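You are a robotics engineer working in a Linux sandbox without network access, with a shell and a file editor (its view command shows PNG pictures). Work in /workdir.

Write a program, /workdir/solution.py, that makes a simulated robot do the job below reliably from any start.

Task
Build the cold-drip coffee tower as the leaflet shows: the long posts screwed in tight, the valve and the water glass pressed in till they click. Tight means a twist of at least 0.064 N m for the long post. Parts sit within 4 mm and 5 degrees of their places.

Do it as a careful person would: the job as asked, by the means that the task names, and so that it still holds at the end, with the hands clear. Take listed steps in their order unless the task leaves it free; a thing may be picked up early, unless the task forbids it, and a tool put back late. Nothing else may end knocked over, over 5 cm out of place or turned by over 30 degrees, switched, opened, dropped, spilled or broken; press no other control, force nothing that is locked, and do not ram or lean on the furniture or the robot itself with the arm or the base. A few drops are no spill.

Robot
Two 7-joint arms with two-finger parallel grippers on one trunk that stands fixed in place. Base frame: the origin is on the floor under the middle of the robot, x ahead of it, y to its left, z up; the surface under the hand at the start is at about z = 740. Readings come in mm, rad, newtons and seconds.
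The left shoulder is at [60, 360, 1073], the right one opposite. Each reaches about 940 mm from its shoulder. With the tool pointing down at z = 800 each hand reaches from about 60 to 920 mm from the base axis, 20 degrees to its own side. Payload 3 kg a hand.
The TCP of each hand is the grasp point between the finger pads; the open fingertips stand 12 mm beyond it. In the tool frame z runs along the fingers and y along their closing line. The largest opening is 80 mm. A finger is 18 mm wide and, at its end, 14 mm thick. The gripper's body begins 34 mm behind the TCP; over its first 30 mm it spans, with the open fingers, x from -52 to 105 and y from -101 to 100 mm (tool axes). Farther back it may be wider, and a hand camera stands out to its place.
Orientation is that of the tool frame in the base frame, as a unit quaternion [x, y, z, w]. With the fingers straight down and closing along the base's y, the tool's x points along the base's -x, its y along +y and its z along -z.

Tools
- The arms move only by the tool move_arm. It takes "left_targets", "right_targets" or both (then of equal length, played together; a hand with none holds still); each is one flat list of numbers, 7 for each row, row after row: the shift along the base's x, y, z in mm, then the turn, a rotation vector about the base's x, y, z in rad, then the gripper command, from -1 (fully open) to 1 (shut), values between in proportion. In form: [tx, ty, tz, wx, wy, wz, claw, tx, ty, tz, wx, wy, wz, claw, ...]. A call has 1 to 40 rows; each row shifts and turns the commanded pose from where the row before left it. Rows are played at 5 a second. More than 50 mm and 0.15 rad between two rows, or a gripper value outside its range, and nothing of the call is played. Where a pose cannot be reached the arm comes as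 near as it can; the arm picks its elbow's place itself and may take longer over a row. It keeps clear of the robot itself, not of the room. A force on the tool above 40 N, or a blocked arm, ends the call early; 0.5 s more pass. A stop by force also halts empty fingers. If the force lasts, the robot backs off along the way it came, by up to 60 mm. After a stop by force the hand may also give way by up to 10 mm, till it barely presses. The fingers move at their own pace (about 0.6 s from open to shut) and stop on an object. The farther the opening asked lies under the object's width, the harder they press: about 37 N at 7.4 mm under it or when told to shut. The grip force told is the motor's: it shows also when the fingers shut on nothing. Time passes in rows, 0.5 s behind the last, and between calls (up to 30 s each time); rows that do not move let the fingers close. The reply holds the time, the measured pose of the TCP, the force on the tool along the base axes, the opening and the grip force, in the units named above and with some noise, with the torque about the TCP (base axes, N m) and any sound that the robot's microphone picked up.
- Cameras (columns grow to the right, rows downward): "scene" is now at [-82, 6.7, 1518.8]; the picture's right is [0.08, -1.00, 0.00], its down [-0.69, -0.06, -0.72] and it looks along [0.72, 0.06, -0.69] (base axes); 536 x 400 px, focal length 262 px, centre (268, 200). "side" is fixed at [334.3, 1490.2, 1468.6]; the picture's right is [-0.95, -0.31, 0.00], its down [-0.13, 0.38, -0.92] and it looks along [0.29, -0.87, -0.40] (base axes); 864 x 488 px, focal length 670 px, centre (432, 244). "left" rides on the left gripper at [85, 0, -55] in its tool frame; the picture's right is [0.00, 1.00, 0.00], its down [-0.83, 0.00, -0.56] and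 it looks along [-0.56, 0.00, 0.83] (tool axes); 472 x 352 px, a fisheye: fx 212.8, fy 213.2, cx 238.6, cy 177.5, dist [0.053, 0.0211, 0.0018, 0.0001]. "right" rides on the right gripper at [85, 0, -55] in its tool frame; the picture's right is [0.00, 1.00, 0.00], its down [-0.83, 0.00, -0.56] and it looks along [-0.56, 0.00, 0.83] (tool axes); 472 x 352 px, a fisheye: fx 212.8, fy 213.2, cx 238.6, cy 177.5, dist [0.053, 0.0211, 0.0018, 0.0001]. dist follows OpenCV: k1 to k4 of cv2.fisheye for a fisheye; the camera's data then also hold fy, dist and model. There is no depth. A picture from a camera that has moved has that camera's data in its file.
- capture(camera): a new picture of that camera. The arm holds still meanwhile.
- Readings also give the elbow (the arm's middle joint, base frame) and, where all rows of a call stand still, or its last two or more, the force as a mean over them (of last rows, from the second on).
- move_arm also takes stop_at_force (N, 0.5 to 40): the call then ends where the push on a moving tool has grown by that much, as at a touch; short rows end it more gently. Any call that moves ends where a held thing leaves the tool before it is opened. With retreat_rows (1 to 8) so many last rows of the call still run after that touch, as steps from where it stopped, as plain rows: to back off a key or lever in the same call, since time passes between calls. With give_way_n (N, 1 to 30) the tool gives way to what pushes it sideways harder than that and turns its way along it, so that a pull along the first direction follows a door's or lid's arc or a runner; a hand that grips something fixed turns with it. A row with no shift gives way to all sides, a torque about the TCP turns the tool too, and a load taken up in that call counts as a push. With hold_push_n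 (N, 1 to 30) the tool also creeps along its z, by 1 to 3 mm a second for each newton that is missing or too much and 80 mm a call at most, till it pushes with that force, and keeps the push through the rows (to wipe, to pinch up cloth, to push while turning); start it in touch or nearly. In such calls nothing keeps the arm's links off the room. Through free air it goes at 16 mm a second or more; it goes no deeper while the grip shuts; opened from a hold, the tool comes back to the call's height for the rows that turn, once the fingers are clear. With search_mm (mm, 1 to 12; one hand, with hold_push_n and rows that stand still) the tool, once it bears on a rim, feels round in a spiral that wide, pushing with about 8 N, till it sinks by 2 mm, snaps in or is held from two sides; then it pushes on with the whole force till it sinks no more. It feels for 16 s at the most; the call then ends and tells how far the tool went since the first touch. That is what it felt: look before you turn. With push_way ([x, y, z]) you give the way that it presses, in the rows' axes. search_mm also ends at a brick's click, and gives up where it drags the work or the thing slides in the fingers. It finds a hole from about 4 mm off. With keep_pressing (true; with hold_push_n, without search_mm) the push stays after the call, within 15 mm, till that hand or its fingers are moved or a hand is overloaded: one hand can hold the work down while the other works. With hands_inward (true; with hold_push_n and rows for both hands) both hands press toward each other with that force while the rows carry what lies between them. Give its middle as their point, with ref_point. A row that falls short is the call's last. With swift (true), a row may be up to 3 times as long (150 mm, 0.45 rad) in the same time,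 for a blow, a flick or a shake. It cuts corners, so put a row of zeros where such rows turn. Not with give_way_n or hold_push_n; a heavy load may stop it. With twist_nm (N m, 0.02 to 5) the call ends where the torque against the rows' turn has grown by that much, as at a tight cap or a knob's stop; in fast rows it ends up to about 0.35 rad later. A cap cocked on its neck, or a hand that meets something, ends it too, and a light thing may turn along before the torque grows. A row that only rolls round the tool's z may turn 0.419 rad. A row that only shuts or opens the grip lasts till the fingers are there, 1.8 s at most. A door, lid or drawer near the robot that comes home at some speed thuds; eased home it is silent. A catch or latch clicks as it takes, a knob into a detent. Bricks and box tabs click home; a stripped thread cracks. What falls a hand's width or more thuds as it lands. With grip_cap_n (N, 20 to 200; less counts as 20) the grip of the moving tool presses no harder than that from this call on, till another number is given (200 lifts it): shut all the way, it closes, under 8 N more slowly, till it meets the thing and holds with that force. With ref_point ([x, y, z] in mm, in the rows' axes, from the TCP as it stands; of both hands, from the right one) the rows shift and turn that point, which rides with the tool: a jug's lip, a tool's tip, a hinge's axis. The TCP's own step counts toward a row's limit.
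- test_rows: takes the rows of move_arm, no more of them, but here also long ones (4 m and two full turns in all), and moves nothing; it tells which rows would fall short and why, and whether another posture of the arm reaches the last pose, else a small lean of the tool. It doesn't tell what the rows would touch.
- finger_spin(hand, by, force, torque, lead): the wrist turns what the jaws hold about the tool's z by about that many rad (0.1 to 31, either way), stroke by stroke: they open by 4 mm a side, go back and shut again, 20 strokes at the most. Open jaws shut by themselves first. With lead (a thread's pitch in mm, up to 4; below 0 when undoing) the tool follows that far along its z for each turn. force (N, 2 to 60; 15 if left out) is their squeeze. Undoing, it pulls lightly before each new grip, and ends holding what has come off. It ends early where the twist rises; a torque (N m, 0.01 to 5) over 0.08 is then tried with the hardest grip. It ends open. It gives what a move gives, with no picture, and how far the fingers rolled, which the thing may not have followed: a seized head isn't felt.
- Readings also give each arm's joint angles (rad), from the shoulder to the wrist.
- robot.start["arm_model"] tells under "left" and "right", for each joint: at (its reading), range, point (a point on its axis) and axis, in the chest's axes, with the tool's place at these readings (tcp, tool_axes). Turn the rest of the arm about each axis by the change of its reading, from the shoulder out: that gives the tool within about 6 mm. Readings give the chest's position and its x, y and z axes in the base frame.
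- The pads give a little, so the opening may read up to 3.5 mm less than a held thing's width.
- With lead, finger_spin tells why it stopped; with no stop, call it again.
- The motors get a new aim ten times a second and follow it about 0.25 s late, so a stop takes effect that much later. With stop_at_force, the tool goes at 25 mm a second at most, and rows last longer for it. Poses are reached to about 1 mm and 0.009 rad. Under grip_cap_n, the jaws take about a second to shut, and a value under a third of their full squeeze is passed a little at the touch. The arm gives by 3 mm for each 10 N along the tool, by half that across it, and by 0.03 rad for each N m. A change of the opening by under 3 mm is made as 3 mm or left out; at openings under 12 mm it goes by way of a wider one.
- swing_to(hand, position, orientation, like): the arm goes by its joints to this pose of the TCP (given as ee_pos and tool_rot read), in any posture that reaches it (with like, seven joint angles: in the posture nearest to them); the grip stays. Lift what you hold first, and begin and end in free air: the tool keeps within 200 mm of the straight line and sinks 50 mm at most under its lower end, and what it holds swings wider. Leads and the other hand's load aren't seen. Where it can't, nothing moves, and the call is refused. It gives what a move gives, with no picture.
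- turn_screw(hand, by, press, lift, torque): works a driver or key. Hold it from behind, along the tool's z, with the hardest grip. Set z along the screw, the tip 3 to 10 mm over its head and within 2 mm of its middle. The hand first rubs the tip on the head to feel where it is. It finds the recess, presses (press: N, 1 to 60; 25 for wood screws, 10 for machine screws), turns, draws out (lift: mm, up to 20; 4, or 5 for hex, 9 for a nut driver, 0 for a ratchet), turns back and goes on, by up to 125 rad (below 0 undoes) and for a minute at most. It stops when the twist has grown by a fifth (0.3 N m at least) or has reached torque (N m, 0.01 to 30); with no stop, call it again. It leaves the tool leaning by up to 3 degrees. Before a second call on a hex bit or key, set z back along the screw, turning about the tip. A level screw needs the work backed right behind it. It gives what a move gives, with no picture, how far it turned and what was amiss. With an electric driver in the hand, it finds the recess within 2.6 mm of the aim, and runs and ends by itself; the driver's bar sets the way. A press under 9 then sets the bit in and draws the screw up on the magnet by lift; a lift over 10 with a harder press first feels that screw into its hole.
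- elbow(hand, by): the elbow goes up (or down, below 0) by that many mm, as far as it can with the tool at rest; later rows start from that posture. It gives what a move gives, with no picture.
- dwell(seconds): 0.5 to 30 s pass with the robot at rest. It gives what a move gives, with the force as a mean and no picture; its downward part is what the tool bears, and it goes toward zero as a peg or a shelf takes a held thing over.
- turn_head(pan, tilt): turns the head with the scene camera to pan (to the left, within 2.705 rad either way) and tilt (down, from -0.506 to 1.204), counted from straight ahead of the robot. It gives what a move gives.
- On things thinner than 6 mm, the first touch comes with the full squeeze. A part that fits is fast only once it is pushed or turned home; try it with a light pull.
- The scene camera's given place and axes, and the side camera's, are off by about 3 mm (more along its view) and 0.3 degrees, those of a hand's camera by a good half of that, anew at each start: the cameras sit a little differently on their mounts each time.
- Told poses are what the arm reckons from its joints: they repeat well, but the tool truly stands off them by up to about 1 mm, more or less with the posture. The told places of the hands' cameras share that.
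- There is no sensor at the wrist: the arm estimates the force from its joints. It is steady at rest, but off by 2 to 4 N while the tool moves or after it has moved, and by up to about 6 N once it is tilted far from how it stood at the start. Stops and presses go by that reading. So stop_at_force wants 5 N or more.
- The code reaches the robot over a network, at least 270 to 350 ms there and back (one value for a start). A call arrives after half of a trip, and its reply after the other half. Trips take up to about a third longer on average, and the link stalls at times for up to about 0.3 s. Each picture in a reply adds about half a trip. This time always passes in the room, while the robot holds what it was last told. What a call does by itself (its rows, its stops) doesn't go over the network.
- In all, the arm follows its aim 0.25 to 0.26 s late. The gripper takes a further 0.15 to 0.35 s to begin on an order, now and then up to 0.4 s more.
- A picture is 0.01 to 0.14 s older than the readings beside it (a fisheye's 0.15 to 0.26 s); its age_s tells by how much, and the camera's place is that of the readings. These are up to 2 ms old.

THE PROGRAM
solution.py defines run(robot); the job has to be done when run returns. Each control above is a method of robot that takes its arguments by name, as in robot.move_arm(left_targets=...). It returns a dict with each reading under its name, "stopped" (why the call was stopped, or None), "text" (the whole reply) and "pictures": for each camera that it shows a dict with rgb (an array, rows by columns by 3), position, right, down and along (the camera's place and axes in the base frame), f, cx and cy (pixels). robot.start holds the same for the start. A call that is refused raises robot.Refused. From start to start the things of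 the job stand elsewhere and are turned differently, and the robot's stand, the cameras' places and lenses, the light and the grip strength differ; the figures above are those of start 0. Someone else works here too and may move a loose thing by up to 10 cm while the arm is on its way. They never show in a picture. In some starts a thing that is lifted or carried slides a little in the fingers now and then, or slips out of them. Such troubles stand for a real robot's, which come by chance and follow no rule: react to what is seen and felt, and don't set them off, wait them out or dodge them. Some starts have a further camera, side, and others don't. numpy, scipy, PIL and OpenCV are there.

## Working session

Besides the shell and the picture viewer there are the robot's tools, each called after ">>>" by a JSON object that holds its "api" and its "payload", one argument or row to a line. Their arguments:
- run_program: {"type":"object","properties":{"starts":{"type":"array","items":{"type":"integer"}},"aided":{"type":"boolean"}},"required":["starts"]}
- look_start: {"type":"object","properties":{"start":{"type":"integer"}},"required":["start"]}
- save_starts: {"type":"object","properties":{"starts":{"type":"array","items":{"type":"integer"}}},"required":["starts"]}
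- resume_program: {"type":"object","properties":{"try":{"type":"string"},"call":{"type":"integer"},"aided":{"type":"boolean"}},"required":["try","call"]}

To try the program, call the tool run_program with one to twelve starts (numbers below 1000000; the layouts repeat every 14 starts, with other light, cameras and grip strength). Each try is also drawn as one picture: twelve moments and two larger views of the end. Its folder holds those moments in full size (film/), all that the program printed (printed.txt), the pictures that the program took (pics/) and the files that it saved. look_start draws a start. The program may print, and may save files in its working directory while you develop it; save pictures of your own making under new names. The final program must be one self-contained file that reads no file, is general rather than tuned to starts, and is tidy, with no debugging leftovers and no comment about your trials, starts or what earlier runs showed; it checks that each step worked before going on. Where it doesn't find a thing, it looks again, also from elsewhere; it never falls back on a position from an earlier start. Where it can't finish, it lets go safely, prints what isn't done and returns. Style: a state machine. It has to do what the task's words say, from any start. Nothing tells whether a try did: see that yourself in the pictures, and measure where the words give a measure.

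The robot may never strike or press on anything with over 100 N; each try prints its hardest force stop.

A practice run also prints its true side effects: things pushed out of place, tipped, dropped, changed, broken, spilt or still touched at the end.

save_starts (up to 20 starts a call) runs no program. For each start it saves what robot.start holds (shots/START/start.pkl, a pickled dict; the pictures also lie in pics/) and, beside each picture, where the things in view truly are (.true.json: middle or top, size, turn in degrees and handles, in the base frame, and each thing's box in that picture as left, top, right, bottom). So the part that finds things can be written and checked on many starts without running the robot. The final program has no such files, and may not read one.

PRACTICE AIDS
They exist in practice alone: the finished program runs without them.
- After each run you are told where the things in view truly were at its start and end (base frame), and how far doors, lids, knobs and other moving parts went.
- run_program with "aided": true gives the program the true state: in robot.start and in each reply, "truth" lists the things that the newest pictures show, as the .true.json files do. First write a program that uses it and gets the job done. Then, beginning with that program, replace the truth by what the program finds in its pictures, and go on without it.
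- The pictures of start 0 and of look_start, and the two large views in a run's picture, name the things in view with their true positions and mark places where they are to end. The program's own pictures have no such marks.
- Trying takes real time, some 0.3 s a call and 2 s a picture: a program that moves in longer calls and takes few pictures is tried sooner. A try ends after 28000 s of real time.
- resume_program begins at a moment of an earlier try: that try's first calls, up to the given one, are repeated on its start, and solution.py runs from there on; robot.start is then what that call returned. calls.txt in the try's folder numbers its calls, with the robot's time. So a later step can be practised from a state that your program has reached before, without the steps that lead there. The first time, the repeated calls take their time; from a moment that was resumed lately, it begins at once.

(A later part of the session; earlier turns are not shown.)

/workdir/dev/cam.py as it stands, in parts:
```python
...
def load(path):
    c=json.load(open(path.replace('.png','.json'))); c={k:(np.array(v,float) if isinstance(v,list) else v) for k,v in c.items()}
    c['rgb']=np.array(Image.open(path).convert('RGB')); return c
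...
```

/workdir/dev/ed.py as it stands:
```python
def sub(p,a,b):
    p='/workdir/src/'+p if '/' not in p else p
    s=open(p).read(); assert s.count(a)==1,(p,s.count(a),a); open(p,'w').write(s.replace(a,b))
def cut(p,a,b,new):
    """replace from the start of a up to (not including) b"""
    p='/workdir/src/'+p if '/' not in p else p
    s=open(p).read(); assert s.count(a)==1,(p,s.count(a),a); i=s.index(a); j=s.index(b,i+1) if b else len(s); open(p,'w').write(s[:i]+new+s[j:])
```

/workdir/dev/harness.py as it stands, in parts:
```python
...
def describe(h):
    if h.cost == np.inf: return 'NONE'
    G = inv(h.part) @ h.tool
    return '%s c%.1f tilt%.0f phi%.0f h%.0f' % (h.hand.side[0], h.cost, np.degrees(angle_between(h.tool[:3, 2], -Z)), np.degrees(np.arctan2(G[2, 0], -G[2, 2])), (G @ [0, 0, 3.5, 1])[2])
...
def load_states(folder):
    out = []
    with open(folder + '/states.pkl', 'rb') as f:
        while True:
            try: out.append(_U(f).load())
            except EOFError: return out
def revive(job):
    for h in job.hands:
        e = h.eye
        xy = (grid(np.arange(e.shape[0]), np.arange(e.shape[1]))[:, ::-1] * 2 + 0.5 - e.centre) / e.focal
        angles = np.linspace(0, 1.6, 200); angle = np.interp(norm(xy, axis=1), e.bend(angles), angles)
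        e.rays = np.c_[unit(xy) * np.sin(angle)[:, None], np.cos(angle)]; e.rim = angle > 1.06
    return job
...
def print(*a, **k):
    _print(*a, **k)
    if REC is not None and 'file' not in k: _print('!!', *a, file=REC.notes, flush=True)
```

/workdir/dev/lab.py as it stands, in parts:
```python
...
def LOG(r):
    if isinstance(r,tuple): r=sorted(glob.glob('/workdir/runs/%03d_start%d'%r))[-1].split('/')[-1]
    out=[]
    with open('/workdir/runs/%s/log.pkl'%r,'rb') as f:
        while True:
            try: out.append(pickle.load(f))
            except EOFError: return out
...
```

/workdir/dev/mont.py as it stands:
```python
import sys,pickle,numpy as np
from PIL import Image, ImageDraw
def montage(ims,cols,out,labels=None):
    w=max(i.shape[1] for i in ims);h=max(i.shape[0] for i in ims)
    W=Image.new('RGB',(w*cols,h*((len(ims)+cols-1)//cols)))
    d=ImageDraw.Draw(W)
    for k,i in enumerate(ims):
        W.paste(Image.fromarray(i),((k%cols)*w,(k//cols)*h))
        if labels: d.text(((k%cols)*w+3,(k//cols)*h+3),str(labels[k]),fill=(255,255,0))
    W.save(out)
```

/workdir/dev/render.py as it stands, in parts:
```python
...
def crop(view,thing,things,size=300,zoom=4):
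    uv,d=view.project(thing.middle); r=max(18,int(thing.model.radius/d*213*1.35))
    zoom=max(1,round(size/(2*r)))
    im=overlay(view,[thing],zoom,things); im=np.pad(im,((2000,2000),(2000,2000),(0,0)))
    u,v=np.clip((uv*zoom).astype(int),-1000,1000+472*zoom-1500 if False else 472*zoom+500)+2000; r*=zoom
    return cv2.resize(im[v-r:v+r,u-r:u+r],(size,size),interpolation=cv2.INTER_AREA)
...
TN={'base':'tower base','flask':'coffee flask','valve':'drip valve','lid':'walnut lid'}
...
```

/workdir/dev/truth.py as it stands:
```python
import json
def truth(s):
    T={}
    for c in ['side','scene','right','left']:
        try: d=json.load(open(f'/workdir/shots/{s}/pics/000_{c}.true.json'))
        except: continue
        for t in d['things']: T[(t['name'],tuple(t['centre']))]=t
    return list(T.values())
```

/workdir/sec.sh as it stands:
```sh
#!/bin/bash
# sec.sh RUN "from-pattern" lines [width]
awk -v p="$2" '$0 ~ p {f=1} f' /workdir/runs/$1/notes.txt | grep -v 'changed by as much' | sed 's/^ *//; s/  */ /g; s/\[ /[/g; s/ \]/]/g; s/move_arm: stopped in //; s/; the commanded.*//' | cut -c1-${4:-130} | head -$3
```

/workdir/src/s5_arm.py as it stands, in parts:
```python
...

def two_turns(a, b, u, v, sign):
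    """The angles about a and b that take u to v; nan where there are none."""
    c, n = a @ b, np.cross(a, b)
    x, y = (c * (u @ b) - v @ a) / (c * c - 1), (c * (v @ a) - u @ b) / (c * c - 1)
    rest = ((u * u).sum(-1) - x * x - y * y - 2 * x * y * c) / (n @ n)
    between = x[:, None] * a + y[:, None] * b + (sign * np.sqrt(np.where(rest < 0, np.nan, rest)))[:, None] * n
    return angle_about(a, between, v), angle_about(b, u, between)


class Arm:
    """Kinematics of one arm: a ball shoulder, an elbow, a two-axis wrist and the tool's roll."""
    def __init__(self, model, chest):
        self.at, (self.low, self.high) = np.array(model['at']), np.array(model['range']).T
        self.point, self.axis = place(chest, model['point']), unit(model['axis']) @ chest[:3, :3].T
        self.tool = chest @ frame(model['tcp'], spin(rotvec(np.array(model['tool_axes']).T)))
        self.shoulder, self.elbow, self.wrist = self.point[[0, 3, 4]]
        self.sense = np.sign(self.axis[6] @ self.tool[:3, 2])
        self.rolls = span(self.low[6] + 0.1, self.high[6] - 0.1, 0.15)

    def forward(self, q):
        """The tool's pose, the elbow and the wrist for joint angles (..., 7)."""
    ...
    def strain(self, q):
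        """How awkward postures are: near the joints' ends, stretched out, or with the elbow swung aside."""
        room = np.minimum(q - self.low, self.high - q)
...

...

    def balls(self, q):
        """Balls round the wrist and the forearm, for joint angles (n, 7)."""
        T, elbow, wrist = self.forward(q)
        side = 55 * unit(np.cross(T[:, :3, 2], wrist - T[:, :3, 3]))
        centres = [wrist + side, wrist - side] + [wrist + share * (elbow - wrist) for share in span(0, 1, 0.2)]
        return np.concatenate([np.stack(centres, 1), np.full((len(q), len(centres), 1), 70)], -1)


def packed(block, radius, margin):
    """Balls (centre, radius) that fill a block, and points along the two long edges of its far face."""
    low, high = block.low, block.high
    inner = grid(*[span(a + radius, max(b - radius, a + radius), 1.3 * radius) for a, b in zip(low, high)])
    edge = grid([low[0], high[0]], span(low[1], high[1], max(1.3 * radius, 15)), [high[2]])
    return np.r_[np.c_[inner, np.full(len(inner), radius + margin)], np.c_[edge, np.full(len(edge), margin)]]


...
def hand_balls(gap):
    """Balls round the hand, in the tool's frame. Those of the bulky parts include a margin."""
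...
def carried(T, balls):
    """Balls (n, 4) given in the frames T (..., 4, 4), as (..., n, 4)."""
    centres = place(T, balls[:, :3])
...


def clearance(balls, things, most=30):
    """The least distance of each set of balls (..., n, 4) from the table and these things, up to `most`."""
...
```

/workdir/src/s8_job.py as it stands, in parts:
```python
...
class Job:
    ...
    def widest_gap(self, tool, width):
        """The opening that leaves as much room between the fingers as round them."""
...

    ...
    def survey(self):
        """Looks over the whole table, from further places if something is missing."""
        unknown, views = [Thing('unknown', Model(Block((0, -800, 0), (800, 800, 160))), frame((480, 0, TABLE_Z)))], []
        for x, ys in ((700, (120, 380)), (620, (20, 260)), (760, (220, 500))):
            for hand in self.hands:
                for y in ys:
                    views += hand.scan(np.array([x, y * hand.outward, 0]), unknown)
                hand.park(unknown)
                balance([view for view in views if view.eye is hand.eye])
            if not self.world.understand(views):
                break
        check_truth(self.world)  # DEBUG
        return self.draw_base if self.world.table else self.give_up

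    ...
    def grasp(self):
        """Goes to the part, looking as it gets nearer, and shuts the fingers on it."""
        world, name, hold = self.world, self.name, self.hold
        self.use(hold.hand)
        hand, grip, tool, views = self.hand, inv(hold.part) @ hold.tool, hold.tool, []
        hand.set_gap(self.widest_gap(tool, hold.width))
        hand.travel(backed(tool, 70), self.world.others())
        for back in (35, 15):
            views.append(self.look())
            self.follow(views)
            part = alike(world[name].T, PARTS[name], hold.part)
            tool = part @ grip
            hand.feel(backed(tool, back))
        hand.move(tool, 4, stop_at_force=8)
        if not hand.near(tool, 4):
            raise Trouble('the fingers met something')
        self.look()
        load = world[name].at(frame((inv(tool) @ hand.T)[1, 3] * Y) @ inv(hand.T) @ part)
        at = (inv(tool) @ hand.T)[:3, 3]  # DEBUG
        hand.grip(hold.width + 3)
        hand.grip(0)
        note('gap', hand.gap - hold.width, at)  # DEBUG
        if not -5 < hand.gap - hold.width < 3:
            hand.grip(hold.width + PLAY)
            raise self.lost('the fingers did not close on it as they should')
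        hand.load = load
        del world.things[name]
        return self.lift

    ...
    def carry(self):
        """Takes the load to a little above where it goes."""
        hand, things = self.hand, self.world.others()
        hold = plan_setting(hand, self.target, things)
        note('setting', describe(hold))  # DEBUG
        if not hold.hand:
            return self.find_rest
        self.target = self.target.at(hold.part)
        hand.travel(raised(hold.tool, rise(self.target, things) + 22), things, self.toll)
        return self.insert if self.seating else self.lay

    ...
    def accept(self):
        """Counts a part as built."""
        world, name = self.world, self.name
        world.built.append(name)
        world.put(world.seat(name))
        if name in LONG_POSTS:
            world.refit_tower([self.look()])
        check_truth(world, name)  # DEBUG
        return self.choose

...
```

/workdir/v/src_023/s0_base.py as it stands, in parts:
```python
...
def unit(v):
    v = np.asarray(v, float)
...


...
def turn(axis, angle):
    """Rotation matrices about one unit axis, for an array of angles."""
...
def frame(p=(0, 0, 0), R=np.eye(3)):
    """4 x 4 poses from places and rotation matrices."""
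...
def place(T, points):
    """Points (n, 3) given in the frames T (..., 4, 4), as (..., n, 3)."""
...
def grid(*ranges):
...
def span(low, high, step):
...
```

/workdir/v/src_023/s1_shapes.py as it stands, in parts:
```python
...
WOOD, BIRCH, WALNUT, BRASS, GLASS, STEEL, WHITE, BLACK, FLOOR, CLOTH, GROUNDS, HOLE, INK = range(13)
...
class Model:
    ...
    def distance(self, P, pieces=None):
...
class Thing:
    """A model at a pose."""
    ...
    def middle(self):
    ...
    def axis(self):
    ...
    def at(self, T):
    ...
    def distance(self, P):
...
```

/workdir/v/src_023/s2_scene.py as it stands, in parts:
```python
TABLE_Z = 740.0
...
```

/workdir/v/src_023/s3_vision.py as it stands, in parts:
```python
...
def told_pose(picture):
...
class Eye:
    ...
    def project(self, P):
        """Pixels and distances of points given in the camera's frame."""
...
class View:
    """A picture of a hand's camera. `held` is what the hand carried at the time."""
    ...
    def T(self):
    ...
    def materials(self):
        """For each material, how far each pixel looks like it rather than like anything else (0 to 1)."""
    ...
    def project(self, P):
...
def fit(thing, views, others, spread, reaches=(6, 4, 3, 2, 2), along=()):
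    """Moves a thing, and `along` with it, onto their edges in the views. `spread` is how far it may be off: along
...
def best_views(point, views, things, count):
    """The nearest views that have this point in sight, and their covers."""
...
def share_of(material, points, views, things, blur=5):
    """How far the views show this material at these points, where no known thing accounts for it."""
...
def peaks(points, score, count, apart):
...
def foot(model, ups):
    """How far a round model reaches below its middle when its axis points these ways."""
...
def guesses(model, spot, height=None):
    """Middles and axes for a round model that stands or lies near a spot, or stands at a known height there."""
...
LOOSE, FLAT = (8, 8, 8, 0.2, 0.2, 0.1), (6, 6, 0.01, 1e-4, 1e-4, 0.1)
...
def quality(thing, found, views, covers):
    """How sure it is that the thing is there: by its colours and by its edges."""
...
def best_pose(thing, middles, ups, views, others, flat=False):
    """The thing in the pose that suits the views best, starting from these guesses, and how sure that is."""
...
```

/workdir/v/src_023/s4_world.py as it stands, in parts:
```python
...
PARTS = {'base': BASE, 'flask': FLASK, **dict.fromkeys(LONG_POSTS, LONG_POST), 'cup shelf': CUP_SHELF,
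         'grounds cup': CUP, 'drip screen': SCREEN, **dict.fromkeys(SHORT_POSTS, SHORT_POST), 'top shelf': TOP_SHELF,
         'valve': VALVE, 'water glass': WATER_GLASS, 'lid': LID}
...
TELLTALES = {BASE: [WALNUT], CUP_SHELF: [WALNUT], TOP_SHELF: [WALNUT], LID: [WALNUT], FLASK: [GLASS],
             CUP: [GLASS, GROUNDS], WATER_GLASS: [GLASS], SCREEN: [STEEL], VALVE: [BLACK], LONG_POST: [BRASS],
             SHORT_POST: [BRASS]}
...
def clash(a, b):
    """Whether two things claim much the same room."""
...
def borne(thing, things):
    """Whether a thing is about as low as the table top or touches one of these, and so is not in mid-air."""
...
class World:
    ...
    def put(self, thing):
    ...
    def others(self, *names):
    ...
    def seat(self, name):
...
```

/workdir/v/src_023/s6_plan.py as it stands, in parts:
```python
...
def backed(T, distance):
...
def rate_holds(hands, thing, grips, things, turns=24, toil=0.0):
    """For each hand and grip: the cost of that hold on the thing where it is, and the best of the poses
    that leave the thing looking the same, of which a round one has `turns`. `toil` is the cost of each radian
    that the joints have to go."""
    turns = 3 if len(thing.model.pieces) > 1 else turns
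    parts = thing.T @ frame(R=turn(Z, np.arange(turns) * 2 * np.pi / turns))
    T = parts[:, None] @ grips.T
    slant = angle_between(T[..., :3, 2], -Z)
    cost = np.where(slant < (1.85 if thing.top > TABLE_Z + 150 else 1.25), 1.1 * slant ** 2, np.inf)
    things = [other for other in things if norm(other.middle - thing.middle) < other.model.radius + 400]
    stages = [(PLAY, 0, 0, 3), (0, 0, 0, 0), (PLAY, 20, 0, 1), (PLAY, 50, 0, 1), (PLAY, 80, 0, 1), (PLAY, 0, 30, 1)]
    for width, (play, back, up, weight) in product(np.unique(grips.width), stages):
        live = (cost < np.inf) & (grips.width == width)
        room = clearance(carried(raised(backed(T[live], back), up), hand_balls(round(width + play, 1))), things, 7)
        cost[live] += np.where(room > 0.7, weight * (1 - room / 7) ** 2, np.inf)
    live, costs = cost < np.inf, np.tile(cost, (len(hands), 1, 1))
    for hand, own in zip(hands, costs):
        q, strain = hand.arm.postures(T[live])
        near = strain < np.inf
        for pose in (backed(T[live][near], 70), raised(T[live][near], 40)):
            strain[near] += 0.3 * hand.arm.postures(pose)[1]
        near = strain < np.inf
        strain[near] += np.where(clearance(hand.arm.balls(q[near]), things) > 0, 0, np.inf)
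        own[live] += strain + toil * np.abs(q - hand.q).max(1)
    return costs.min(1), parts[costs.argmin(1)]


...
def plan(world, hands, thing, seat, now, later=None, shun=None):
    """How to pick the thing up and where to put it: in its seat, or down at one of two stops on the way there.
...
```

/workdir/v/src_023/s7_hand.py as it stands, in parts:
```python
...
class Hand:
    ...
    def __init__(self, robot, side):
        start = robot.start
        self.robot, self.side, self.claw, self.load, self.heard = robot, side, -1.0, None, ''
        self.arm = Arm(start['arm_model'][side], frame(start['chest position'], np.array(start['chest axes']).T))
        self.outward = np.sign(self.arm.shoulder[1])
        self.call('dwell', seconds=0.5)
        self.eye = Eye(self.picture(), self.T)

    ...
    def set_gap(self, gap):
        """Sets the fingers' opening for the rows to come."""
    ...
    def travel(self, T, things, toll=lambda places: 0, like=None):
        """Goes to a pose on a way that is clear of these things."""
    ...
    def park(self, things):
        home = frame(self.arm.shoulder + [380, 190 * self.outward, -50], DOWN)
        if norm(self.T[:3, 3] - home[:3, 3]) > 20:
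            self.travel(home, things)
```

```bash
cd /workdir/dev; cat > t18.py <<'EOF'
from render import *
run = '023_start39'; log = LOG(run); st = load_states('/workdir/runs/' + run)
job = [s for s in st if s[0] == 448][-1][2]; hand = job.hands[0]; things = job.world.others()
for i in (449, 451, 455, 457, 461, 485, 487, 489):
    n, k, r = log[i]
    if 'right_joint angles' not in r: continue
    q = np.array(r['right_joint angles']); T, e, w = hand.arm.forward(q)
    b = hand.arm.balls(q[None])[0]
    near = [(t.name, round(float(c), 1)) for t in things if (c := min(t.distance(b[:, :3]) - b[:, 3])) < 40]
    hb = carried(T, hand_balls(70)); nh = [(t.name, round(float(c), 1)) for t in things if (c := min(t.distance(hb[:, :3]) - hb[:, 3])) < 25]
    print(i, q, 'tcp', T[:3, 3].round(), 'wrist', w.round(), 'elbow', e.round(), np.round(r['right_contact_force'], 1), near, nh)
print(log[451][2]['text'][:600]); print(job.world['top shelf'].middle, job.world['leaflet'].T[:3, 3], T[:3, :3])
EOF
python3 t18.py; ls ../runs/023_start39/film | head -20; sed -n 449,452p ../runs/023_start39/calls.txt | cut -c1-150
```

```text
449 [ 0.32  1.06 -0.05  1.05 -0.41  0.91 -3.42] tcp [ 846. -176.  847.] wrist [ 719. -161. 1031.] elbow [ 361. -264. 1156.] [ 0.8 -0.4  0.6] [('top shelf', 0.7)] [('top shelf', 16.1)]
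451 [ 0.3   1.12 -0.05  0.98 -0.41  0.89 -3.44] tcp [ 860. -185.  835.] wrist [ 728. -172. 1016.] elbow [ 367. -270. 1137.] [ 1.2 -0.6  2.7] [('top shelf', 2.5)] [('water glass', 21.0)]
455 [ 0.28  1.14 -0.02  0.96 -0.43  0.9  -3.43] tcp [ 859. -187.  825.] wrist [ 729. -173. 1008.] elbow [ 369. -272. 1131.] [1.  0.1 1.3] [('short post 3', 38.7), ('top shelf', -1.6)] [('water glass', 15.5)]
457 [ 0.28  1.16 -0.02  0.94 -0.43  0.9  -3.43] tcp [ 863. -190.  824.] wrist [ 732. -176. 1005.] elbow [ 370. -273. 1125.] [ 1.9 -1.   0.8] [('short post 3', 38.4), ('top shelf', -0.9)] [('water glass', 10.5)]
461 [ 0.27  1.13  0.01  0.96 -0.46  0.91 -3.41] tcp [ 861. -184.  833.] wrist [ 729. -171. 1016.] elbow [ 369. -273. 1133.] [ 1.8 -0.6 -0.3] [('top shelf', 2.3)] [('water glass', 21.0)]
485 [ 0.22  1.18  0.08  0.91 -0.55  0.93 -3.39] tcp [ 864. -192.  817.] wrist [ 735. -180. 1001.] elbow [ 374. -282. 1117.] [ 2.  -1.   1.4] [('short post 3', 39.8), ('top shelf', 1.1)] [('water glass', 5.5)]
487 [ 0.21  1.08  0.13  0.99 -0.51  0.98 -3.43] tcp [ 848. -179.  849.] wrist [ 728. -172. 1039.] elbow [ 368. -284. 1149.] [0.8 0.7 0.3] [('top shelf', 13.9)] []
489 [ 0.2   1.18  0.12  0.89 -0.51  0.97 -3.44] tcp [ 858. -188.  816.] wrist [ 736. -179. 1006.] elbow [ 375. -285. 1117.] [ 1.6 -1.3  1.2] [('top shelf', 3.8)] [('water glass', 15.0)]
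time: 1109.9
left_ee_pos: [439.4, 550.3, 1022.6]
left_tool_rot: [0.001, 1.0, 0.0, 0.0]
left_contact_force: [0.2, -0.1, -1.3]
left_moment: [-0.08, 0.12, -0.12]
left_finger_gap: 37.1
left_grip_force: 0.1
left_joint angles: [-0.295, -0.312, -0.168, 2.538, -0.065, 0.915, -0.417]
left_elbow: [37.0, 367.0, 1399.1]
right_ee_pos: [860.5, -185.5, 834.8]
right_tool_rot: [0.9, 0.387, 0.074, 0.187]
right_contact_force: [1.2, -0.6, 2.7]
right_moment: [0.2, 0.07, -0.03]
right_finger_gap: 66.1
right_grip_force: 0.1
right_joint angles: [0.298, 1.119, -0.047, 0.977, -0.405, 0.887, -3.438]
right_elbow: [366.9, 
[705.02   6.08 962.25] [992.71 302.96 740.  ] [[ 0.69  0.69  0.22]
 [ 0.72 -0.64 -0.25]
 [-0.03  0.33 -0.94]]
00_0s.png
01_37s.png
02_105s.png
03_139s.png
04_236s.png
05_330s.png
06_459s.png
07_651s.png
08_905s.png
09_1060s.png
10_1241s.png
11_1412s.png
449 1106.5 s move_arm
450 1107.0 s capture
451 1109.9 s move_arm
452 1111.6 s move_arm
```

```bash
cd /workdir; ./py - <<'EOF'
from ed import *
cut('s5_arm.py', "    def balls(self, q):", "def packed(", '''    def balls(self, q):
        """Balls round the wrist and the forearm, which bulges to one side, for joint angles (n, 7)."""
        T, elbow, wrist = self.forward(q)
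        hinge = unit(np.cross(T[:, :3, 2], wrist - T[:, :3, 3]))
        hinge *= np.sign(np.cross(self.tool[:3, 2], self.wrist - self.tool[:3, 3]) @ self.axis[5])
        share, aside, radius = FOREARM.T[..., None]
        centres = wrist[:, None] + share * (elbow - wrist)[:, None] - aside * hinge[:, None]
        return np.concatenate([centres, np.broadcast_to(radius, centres.shape[:2] + (1,))], -1)


''')
sub('s5_arm.py', "def two_turns(", """# Balls round the forearm: the share of the way from the wrist to the elbow, how far aside, and the radius.
FOREARM = np.array([(0, -15, 62), (0, 40, 62), (0, 85, 62), (0.12, 80, 60), (0.25, 75, 58), (0.38, 65, 58), (0.5, 40, 65),
                    *[(share, 0, 70) for share in (0.2, 0.4, 0.6, 0.8, 1)]])


def two_turns(""")
EOF
cd dev; cat > t19.py <<'EOF'
from render import *
import json
ims = []
for s in (0, 3, 6, 9):
    st = pickle.load(open('/workdir/shots/%d/start.pkl' % s, 'rb'))
    if 'side' not in st['pictures']: continue
    p = st['pictures']['side']; z = 3; im = cv2.resize(p['rgb'], None, fx=z, fy=z, interpolation=cv2.INTER_CUBIC); C = inv(told_pose(p))
    arm = Arm(st['arm_model']['left'], frame(st['chest position'], np.array(st['chest axes']).T)); q = np.array(st['left_joint angles'])
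    B = np.r_[arm.balls(q[None])[0], carried(arm.forward(q)[0], hand_balls(80)[-14:])]; P = place(C, B[:, :3]); uv = (p['f'] * P[:, :2] / P[:, 2:] + [p['cx'], p['cy']]) * z
    for k, ((u, v), r) in enumerate(zip(uv, B[:, 3] * p['f'] / P[:, 2] * z)): cv2.circle(im, (int(u), int(v)), int(r), (255, 0, 0) if k < 7 else (0, 160, 255), 1)
    u, v = uv[0].astype(int); im = np.pad(im, ((600, 600), (600, 600), (0, 0))); ims.append(im[v + 100:v + 1000, u + 250:u + 950]); print(s, q)
cv2.imwrite('/workdir/v/a.png', np.hstack(ims[:2])[..., ::-1])
run = '023_start39'; log = LOG(run); job = [s for s in load_states('/workdir/runs/' + run) if s[0] == 448][-1][2]
for i in (449, 451, 455, 457, 461, 485, 487, 489):
    q = np.array(log[i][2]['right_joint angles']); b = job.hands[0].arm.balls(q[None])[0]; print(i, (job.world['top shelf'].distance(b[:, :3]) - b[:, 3]).round())
EOF
python3 t19.py
```

```text
0 [-1.06 -0.26  0.03  2.6   0.01  0.8  -1.04]
3 [-0.08 -0.57  0.07  2.75  0.05  0.96 -0.04]
6 [-0.11 -0.47  0.01  2.56  0.01  1.06 -0.1 ]
9 [-0.95 -0.39 -0.01  2.47 -0.    1.06 -0.96]
449 [ 44.  95. 138. 148. 168. 190. 200.  87. 141. 206. 275. 347.]
451 [ 52. 102. 146. 152. 169. 188. 195.  87. 137. 199. 267. 338.]
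455 [ 51. 102. 144. 150. 167. 186. 193.  85. 135. 197. 265. 336.]
457 [ 52. 104. 147. 152. 168. 186. 192.  86. 135. 196. 263. 334.]
461 [ 51. 102. 145. 151. 168. 187. 195.  86. 137. 199. 267. 338.]
485 [ 52. 108. 150. 154. 169. 187. 193.  89. 137. 197. 263. 334.]
487 [ 58. 109. 152. 161. 179. 199. 207.  97. 149. 212. 279. 350.]
489 [ 56. 109. 152. 157. 172. 189. 195.  89. 137. 198. 264. 335.]
```

View /workdir/v/a.png

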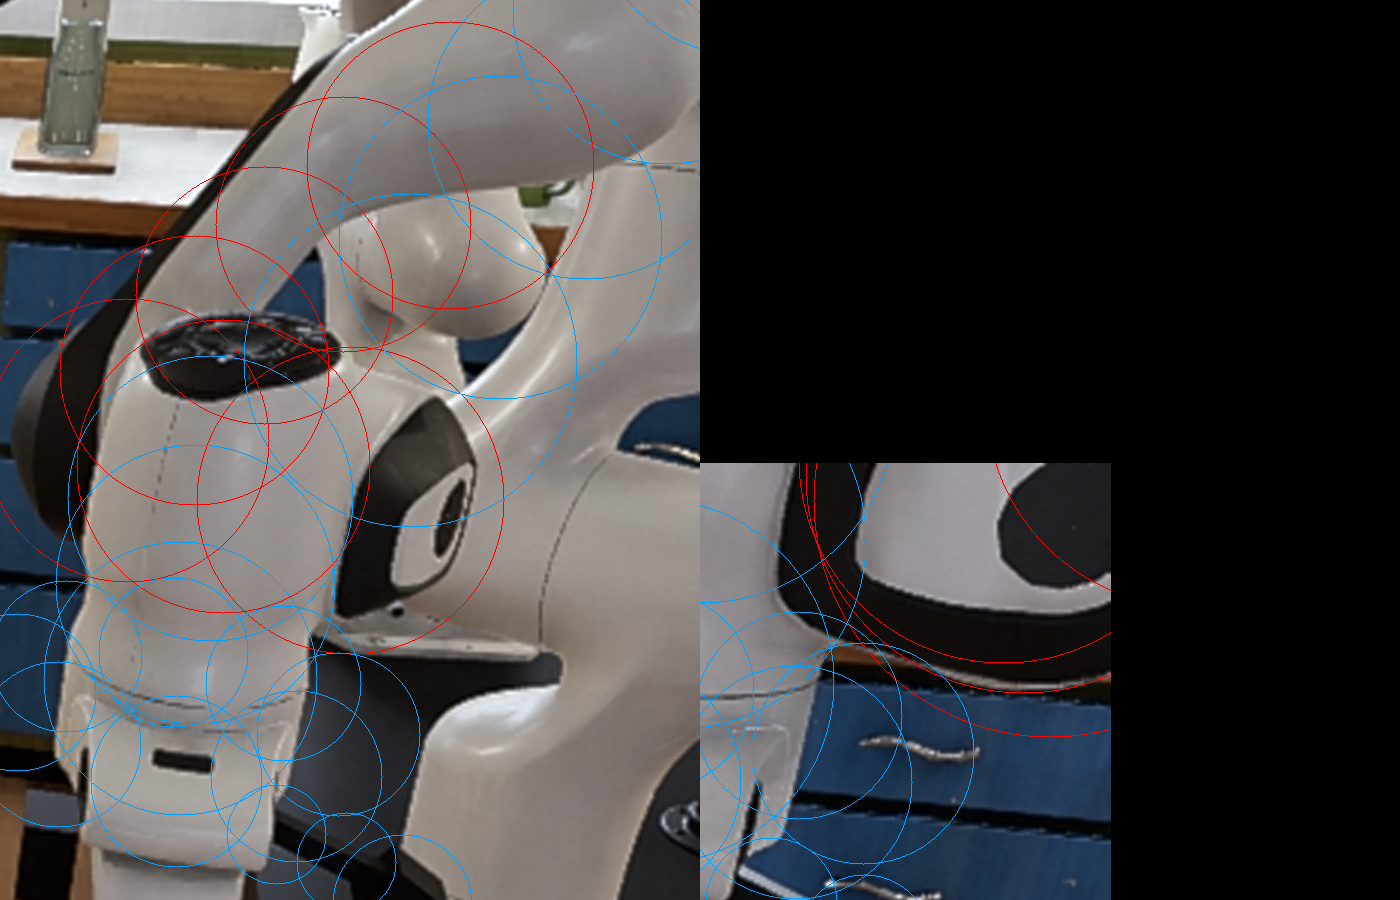

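```bash
cd /workdir/dev; cat > t19.py <<'EOF'
from render import *
ims = []
for s in (0, 3, 5):
    st = pickle.load(open('/workdir/shots/%d/start.pkl' % s, 'rb'))
    p = st['pictures']['scene']; z = 1.5; im = cv2.resize(p['rgb'], None, fx=z, fy=z, interpolation=cv2.INTER_CUBIC); C = inv(told_pose(p))
    for side in ('left', 'right'):
        arm = Arm(st['arm_model'][side], frame(st['chest position'], np.array(st['chest axes']).T)); q = np.array(st[side + '_joint angles'])
        B = arm.balls(q[None])[0]; P = place(C, B[:, :3]); uv = (p['f'] * P[:, :2] / P[:, 2:] + [p['cx'], p['cy']]) * z
        print(s, side, q, arm.axis[5], unit(B[2, :3] - B[0, :3]))
        for k, ((u, v), r) in enumerate(zip(uv, B[:, 3] * p['f'] / P[:, 2] * z)): cv2.circle(im, (int(u), int(v)), int(r), (255, 0, 0) if k < 7 else (0, 160, 255), 1) if k < 8 else 0
    ims.append(im)
cv2.imwrite('/workdir/v/a.png', np.hstack(ims[:2])[..., ::-1])
EOF
python3 t19.py
```

```text
0 left [-1.06 -0.26  0.03  2.6   0.01  0.8  -1.04] [-0.86  0.51  0.  ] [ 0.86 -0.51 -0.  ]
0 right [ 0.33  0.24  0.1   1.78 -0.03  1.12  0.44] [-0.42  0.91  0.  ] [ 0.42 -0.91 -0.  ]
3 left [-0.08 -0.57  0.07  2.75  0.05  0.96 -0.04] [-0.04  1.   -0.  ] [ 0.04 -1.   -0.  ]
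3 right [ 0.48  0.2   0.09  1.78 -0.02  1.16  0.58] [-0.54  0.84  0.  ] [ 0.54 -0.84 -0.  ]
5 left [ 0.05 -0.28  0.08  2.4   0.02  1.02  0.11] [0.11 0.99 0.  ] [-0.11 -0.99 -0.  ]
5 right [ 0.39 -0.03  0.09  2.27  0.    0.91  0.49] [-0.47  0.88 -0.  ] [ 0.47 -0.88  0.  ]
```

View /workdir/v/a.png

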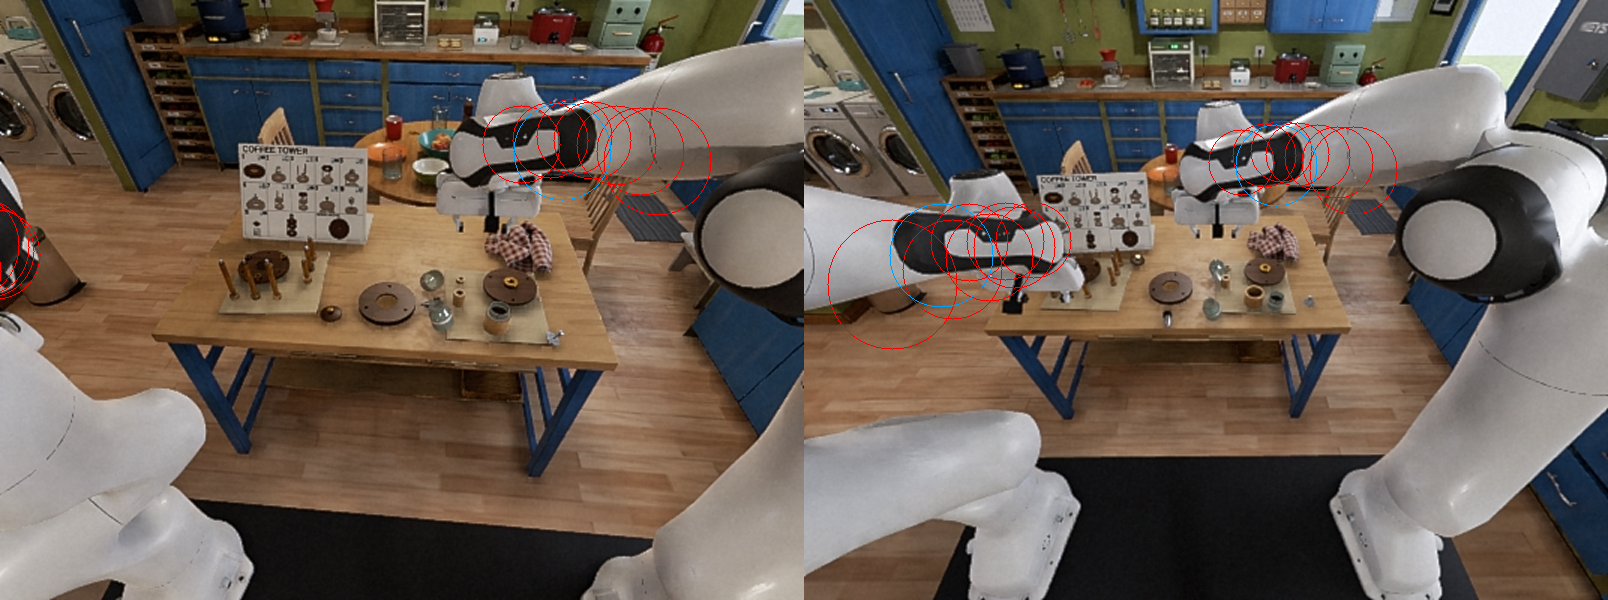

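```bash
cd /workdir; ./py - <<'EOF'
from ed import *
cut('s5_arm.py', "    def balls(self, q):", "def packed(", '''    def balls(self, q):
        """Balls round the wrist and the forearm, for joint angles (n, 7)."""
        T, elbow, wrist = self.forward(q)
        hinge = self.bulge * unit(np.cross(T[:, :3, 2], wrist - T[:, :3, 3]))
        share, aside, radius = FOREARM.T[..., None]
        centres = wrist[:, None] + share * (elbow - wrist)[:, None] + aside * hinge[:, None]
        return np.concatenate([centres, np.broadcast_to(radius, centres.shape[:2] + (1,))], -1)


''')
sub('s5_arm.py', """        self.sense = np.sign(self.axis[6] @ self.tool[:3, 2])
""", """        self.sense, self.outward = np.sign(self.axis[6] @ self.tool[:3, 2]), np.sign(self.shoulder[1])
        self.bulge = self.outward * np.sign(np.cross(self.wrist - self.tool[:3, 3], self.tool[:3, 2]) @ self.axis[5])
""")
sub('s5_arm.py', "# Balls round the forearm: the share of the way from the wrist to the elbow, how far aside, and the radius.",
 "# Balls round the forearm, which bulges inward: the share of the way from wrist to elbow, how far aside, the radius.")
sub('s7_hand.py', "        self.outward = np.sign(self.arm.shoulder[1])\n", "")
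sub('s7_hand.py', "190 * self.outward", "190 * self.arm.outward")
sub('s8_job.py', "y * hand.outward", "y * hand.arm.outward")
sub('s7_hand.py', "self.robot, self.side, self.claw, self.load, self.heard = robot, side, -1.0, None, ''", "self.robot, self.side, self.claw, self.load, self.heard, self.tried = robot, side, -1.0, None, '', []")
sub('s7_hand.py', """`load` is the held part, posed in the tool's frame.\"\"\"""", """`load` is the held part, posed in the tool's frame. `tried` are the tool's poses that were made for in this step.\"\"\"""")
sub('s6_plan.py', """        strain[near] += np.where(clearance(hand.arm.balls(q[near]), things) > 0, 0, np.inf)
        own[live] += strain + toil * np.abs(q - hand.q).max(1)
""", """        room = clearance(hand.arm.balls(q[near]), things)
        strain[near] += np.where(room > 3, 4 * (1 - room / 30) ** 2, np.inf)
        again = sum(np.exp(-(((T[live] - tried) * [2, 2, 2, 1 / 30]) ** 2).sum((1, 2))) for tried in hand.tried)
        own[live] += strain + toil * np.abs(q - hand.q).max(1) + 2.5 * again
""")
sub('s6_plan.py', """    that the joints have to go.\"\"\"""", """    that the joints have to go. A hold gets dearer each time that it is tried.\"\"\"""")
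sub('s8_job.py', """        hand.set_gap(self.widest_gap(tool, hold.width))
        hand.travel(backed(tool, 70)""", """        hand.tried.append(tool)
        hand.set_gap(self.widest_gap(tool, hold.width))
        hand.travel(backed(tool, 70)""")
sub('s8_job.py', """        self.target = self.target.at(hold.part)
""", """        self.target = self.target.at(hold.part)
        hand.tried.append(hold.tool)
""")
sub('s8_job.py', """        world.built.append(name)
        world.put(world.seat(name))
""", """        world.built.append(name)
        world.put(world.seat(name))
        for hand in self.hands:
            hand.tried.clear()
""")
sub('../dev/harness.py', "    for h in job.hands:\n        e = h.eye\n", """    for h in job.hands:
        e = h.eye
        if hasattr(h, 'arm') and not hasattr(h.arm, 'bulge'):
            a = h.arm; a.outward = np.sign(a.shoulder[1]); a.bulge = a.outward * np.sign(np.cross(a.wrist - a.tool[:3, 3], a.tool[:3, 2]) @ a.axis[5]); h.tried = []
""")
EOF
cd dev; cat > t19.py <<'EOF'
from render import *
run = '023_start39'; log = LOG(run); job = revive([s for s in load_states('/workdir/runs/' + run) if s[0] == 448][-1][2])
for i in (449, 451, 455, 457, 461, 485, 487, 489):
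    q = np.array(log[i][2]['right_joint angles']); b = job.hands[0].arm.balls(q[None])[0]; print(i, log[i][2]['stopped'] and 'BLOCKED', (job.world['top shelf'].distance(b[:, :3]) - b[:, 3]).round())
w = job.world; name = 'water glass'
for k in range(3):
    h, t = plan(w, job.hands, w[name], w.seat(name), w.others(name)); print(describe(h), t.middle); h.hand.tried.append(h.tool)
EOF
python3 t19.py
```

```text
449 None [ 71.  22. -16.  21.  67. 115. 160.  87. 141. 206. 275. 347.]
451 BLOCKED [ 79.  27. -20.  20.  63. 109. 153.  87. 137. 199. 267. 338.]
455 None [ 79.  22. -23.  15.  63. 108. 151.  85. 135. 197. 265. 336.]
457 BLOCKED [ 82.  23. -22.  14.  63. 107. 150.  86. 135. 196. 263. 334.]
461 BLOCKED [ 78.  27. -21.  19.  64. 110. 153.  86. 137. 199. 267. 338.]
485 BLOCKED [ 85.  25. -19.  15.  65. 111. 152.  89. 137. 197. 263. 334.]
487 None [ 86.  35.  -2.  31.  75. 122. 166.  97. 149. 212. 279. 350.]
489 None [ 86.  28. -19.  18.  65. 109. 152.  89. 137. 198. 264. 335.]
r c6.0 tilt23 phi105 h66 [ 705.02    6.08 1018.7 ]
r c6.7 tilt5 phi-90 h2 [ 646.57 -250.97  779.  ]
r c7.3 tilt21 phi105 h40 [ 646.57 -250.97  779.  ]
```

```bash
cd /workdir; ./py - <<'EOF'
from ed import *
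sub('s5_arm.py', "(0, 85, 62)", "(0, 80, 57)")
EOF
./sec.sh 023_start41 "== choose grounds cup" 40 170 | grep -v '^follow'; cat dev/cc.py dev/cv.py
```

```text
284 659s == choose grounds cup
plan drip screen r c1.4 tilt15 phi-15 h32 seat
284 659s == grasp drip screen
gap -1.70 [-0.13 0.11 -0.55]
293 676s == lift drip screen
295 678s == carry drip screen
setting r c0.6 tilt15 phi-15 h32
[296] row 6 (right hand): the held thing left the tool
!! drip screen: it has slipped out
296 681s == recover drip screen
296 681s == choose drip screen
296 681s == search drip screen
!! drip screen: it is nowhere to be seen
337 761s == recover drip screen
337 761s == choose drip screen
337 761s == search drip screen
!! drip screen: it is nowhere to be seen
378 841s == recover drip screen
378 841s == choose drip screen
378 841s == search drip screen
!! drip screen: it is nowhere to be seen
419 926s == recover drip screen
419 926s == choose drip screen
419 926s == finish drip screen
420 936s == report drip screen
!! Not done: drip screen, short post 1, short post 2, short post 3, top shelf, valve, water glass, lid
"""cc.py run:start:name:call[,call...] ... crops round a thing (or the load) as the next saved state has it"""
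from render import *
ims=[]
for a in sys.argv[1:]:
    no,s,name,calls=a.split(':'); log=LOG((int(no),int(s))); st=load_states(run_dir(int(no),int(s)))
    for c in map(int,calls.split(',')):
        while log[c][0]!='capture': c+=1
        job=revive([x for x in st if x[0]>=c][0][2]); side=log[c][1]['camera']; h=[h for h in job.hands if h.side==side][0]
        k=c
        while side+'_finger_gap' not in log[k][2]: k-=1
        v=View(log[c][2]['pictures'][side],h.eye,log[k][2][side+'_finger_gap'])
        t=job.world[name] if name in job.world.things else h.load.at(v.tool@h.load.T) if log[k][2][side+'_finger_gap']<h.gap+3 else h.held
        uv,d=v.project(t.middle); r=max(18,int(t.model.radius/d*213*1.35)); im=np.pad(np.clip(v.rgb*1.5,0,255).astype(np.uint8),((400,400),(400,400),(0,0))); u,w=uv.astype(int)+400
        im=np.vstack([cv2.resize(im[w-r:w+r,u-r:u+r],(250,250),interpolation=cv2.INTER_CUBIC),crop(v,t,[t],250)]); cv2.putText(im,'%s:%d'%(s,c),(5,15),0,0.5,(255,255,0),1); ims.append(im)
cv2.imwrite('/workdir/v/cv.png',np.hstack(ims)[...,::-1])
"""cv.py run:start:call[,call...] ... the captures of these calls (or the next after them), with the world drawn"""
from render import *
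ims=[]
for a in sys.argv[1:]:
    no,s,calls=a.split(':'); log=LOG((int(no),int(s))); st=load_states(run_dir(int(no),int(s)))
    for c in map(int,calls.split(',')):
        while log[c][0]!='capture': c+=1
        job=revive([x for x in st if x[0]<=c][-1][2]); side=log[c][1]['camera']; h=[h for h in job.hands if h.side==side][0]
        k=c
        while side+'_finger_gap' not in log[k][2]: k-=1
        v=View(log[c][2]['pictures'][side],h.eye,log[k][2][side+'_finger_gap'])
        im=overlay(v,job.world.others()) if os.environ.get('O') else cv2.resize(np.clip(v.rgb*1.25,0,255).astype(np.uint8),None,fx=2,fy=2,interpolation=cv2.INTER_CUBIC)
        im=np.ascontiguousarray(im[40:664,120:824]); cv2.putText(im,'%s:%s:%d'%(no,s,c),(5,20),0,0.6,(255,255,0),2); ims.append(im)
n=min(len(ims),2 if len(ims)==4 else 3); ims+=[ims[0]*0]*(-len(ims)%n)
im=np.vstack([np.hstack(ims[k:k+n]) for k in range(0,len(ims),n)])
if im.shape[1]>1500: im=cv2.resize(im,None,fx=1500/im.shape[1],fy=1500/im.shape[1],interpolation=cv2.INTER_AREA)
cv2.imwrite('/workdir/v/cv.png',im[...,::-1])
```

```bash
cd /workdir/dev; cat > t20.py <<'EOF'
from render import *
import lab
run, call, name = sys.argv[1], int(sys.argv[2]), sys.argv[3]
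log = LOG(run); st = load_states('/workdir/runs/' + run); job = revive([s for s in st if s[0] == call and s[1] == 'search'][0][2]); w = job.world
end = [s[0] for s in st if s[0] > call][0]; V = []; gap = {h.side: h.gap for h in job.hands}; eyes = {h.side: h.eye for h in job.hands}; tr = None
for i in range(call + 1, end + 1):
    n, k, r = log[i]
    for h in gap: gap[h] = r.get(h + '_finger_gap', gap[h])
    if n == 'capture':
        V.append(View(r['pictures'][k['camera']], eyes[k['camera']], gap[k['camera']]))
        tt = r['truth']['things'] if isinstance(r['truth'], dict) else r['truth']; tr = next((t for t in tt if t['name'] == TN.get(name, name.rstrip(' 123'))), tr)
c = np.array(tr['centre'], float); known = w.others(name); print(len(V), 'truth', c, tr['tilt'], 'doubted', list(w.doubted), 'hand', job.hand.T[:3, 3])
points = grid(span(480, 1050, 8), span(-650, 750, 8), TABLE_Z + np.array([8, 20, 32, 46, 60]))
for m in TELLTALES[PARTS[name]]:
    sc = share_of(m, points, V, known, 5); print('peaks', np.array(peaks(points, sc, 10, 1.3 * PARTS[name].radius)).round().astype(int).tolist(), sc.max(), 'at truth', sc[norm(points - c, axis=1) < 20].max())
for d in ([0, 0, 0], [5, 5, 0], [-8, 4, 10]):
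    th, q = best_pose(Thing(name, PARTS[name]), *guesses(PARTS[name], c + d), V, known); print(q, th.middle, th.axis, borne(th, known), [o.name for o in known if clash(th, o)])
near, covers = best_views(c, V, known, 6); ims = []
for v in near:
    t = Thing(name, PARTS[name], frame(c - PARTS[name].middle)); uv, d = v.project(c); r = max(18, int(t.model.radius / d * 213 * 2.5)); im = np.pad(np.clip(v.rgb * 1.3, 0, 255).astype(np.uint8), ((400, 400), (400, 400), (0, 0))); u, y = uv.astype(int) + 400
    ims.append(cv2.resize(im[y - r:y + r, u - r:u + r], (250, 250), interpolation=cv2.INTER_CUBIC))
cv2.imwrite('/workdir/v/a.png', np.hstack(ims)[..., ::-1])
EOF
python3 t20.py 023_start41 296 'drip screen'
```

```text
20 truth [ 727. -197.  763.] 114 doubted [] hand [ 800.8 -223.6  899.2]
peaks [[733, -210, 760], [741, -242, 748], [733, -274, 760], [765, -338, 760], [741, -306, 760], [931, 470, 800], [1026, 294, 748], [1002, 342, 760], [963, 478, 772], [638, -202, 760]] 0.7658521817195522 at truth 0.7658521817195522
0.31698810430326596 [ 721.24 -199.24  768.14] [-0.11 -0.12  0.99] True []
0.3262592507381102 [ 720.97 -199.78  770.77] [-0.12 -0.16  0.98] True []
0.336724681420308 [ 721.46 -199.48  771.16] [-0.14 -0.19  0.97] True []
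```

View /workdir/v/a.png

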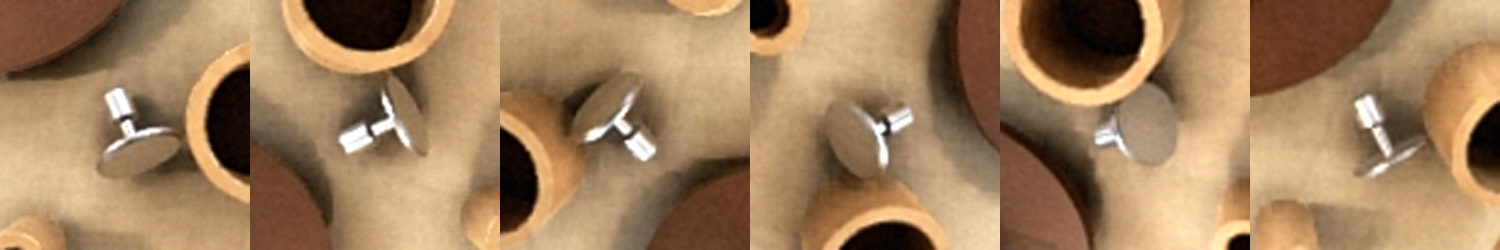

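```bash
cd /workdir/dev; cat >> t20.py <<'EOF'
if len(sys.argv) > 4:
    res = []
    for yaw in np.arange(0, 6.28, 0.3):
        R = turn(Z, yaw) @ turn(Y, np.radians(tr['tilt'])); t = Thing(name, PARTS[name], frame(c - R @ PARTS[name].middle, R))
        t, f = fit(t, near, known, LOOSE); res.append((quality(t, f, near, covers), f, t))
    for q, f, t in sorted(res, key=lambda x: -x[0])[:3]: print('q %.2f found %.2f' % (q, f), t.middle, t.axis, 'low', t.middle[2] - foot(t.model, t.axis[None]))
    t = max(res, key=lambda x: x[0])[2]
    ims = [np.vstack([crop(v, t, [t], 250), cv2.resize(np.pad((v.materials[STEEL] * 255).astype(np.uint8), 400)[int(v.project(t.middle)[0][1]) + 400 - 30:, int(v.project(t.middle)[0][0]) + 400 - 30:][:60, :60, None].repeat(3, 2), (250, 250))]) for v in near]
    cv2.imwrite('/workdir/v/a.png', np.hstack(ims)[..., ::-1])
EOF
python3 t20.py 023_start41 296 'drip screen' 1 | tail -3
```

```text
q 0.38 found 0.58 [ 727.21 -196.34  763.73] [ 0.62 -0.65 -0.44] low [750.65]
q 0.38 found 0.57 [ 727.22 -196.35  763.67] [ 0.62 -0.65 -0.44] low [750.59]
q 0.34 found 0.50 [ 727.26 -196.5   762.13] [ 0.52 -0.75 -0.4 ] low [749.11]
```

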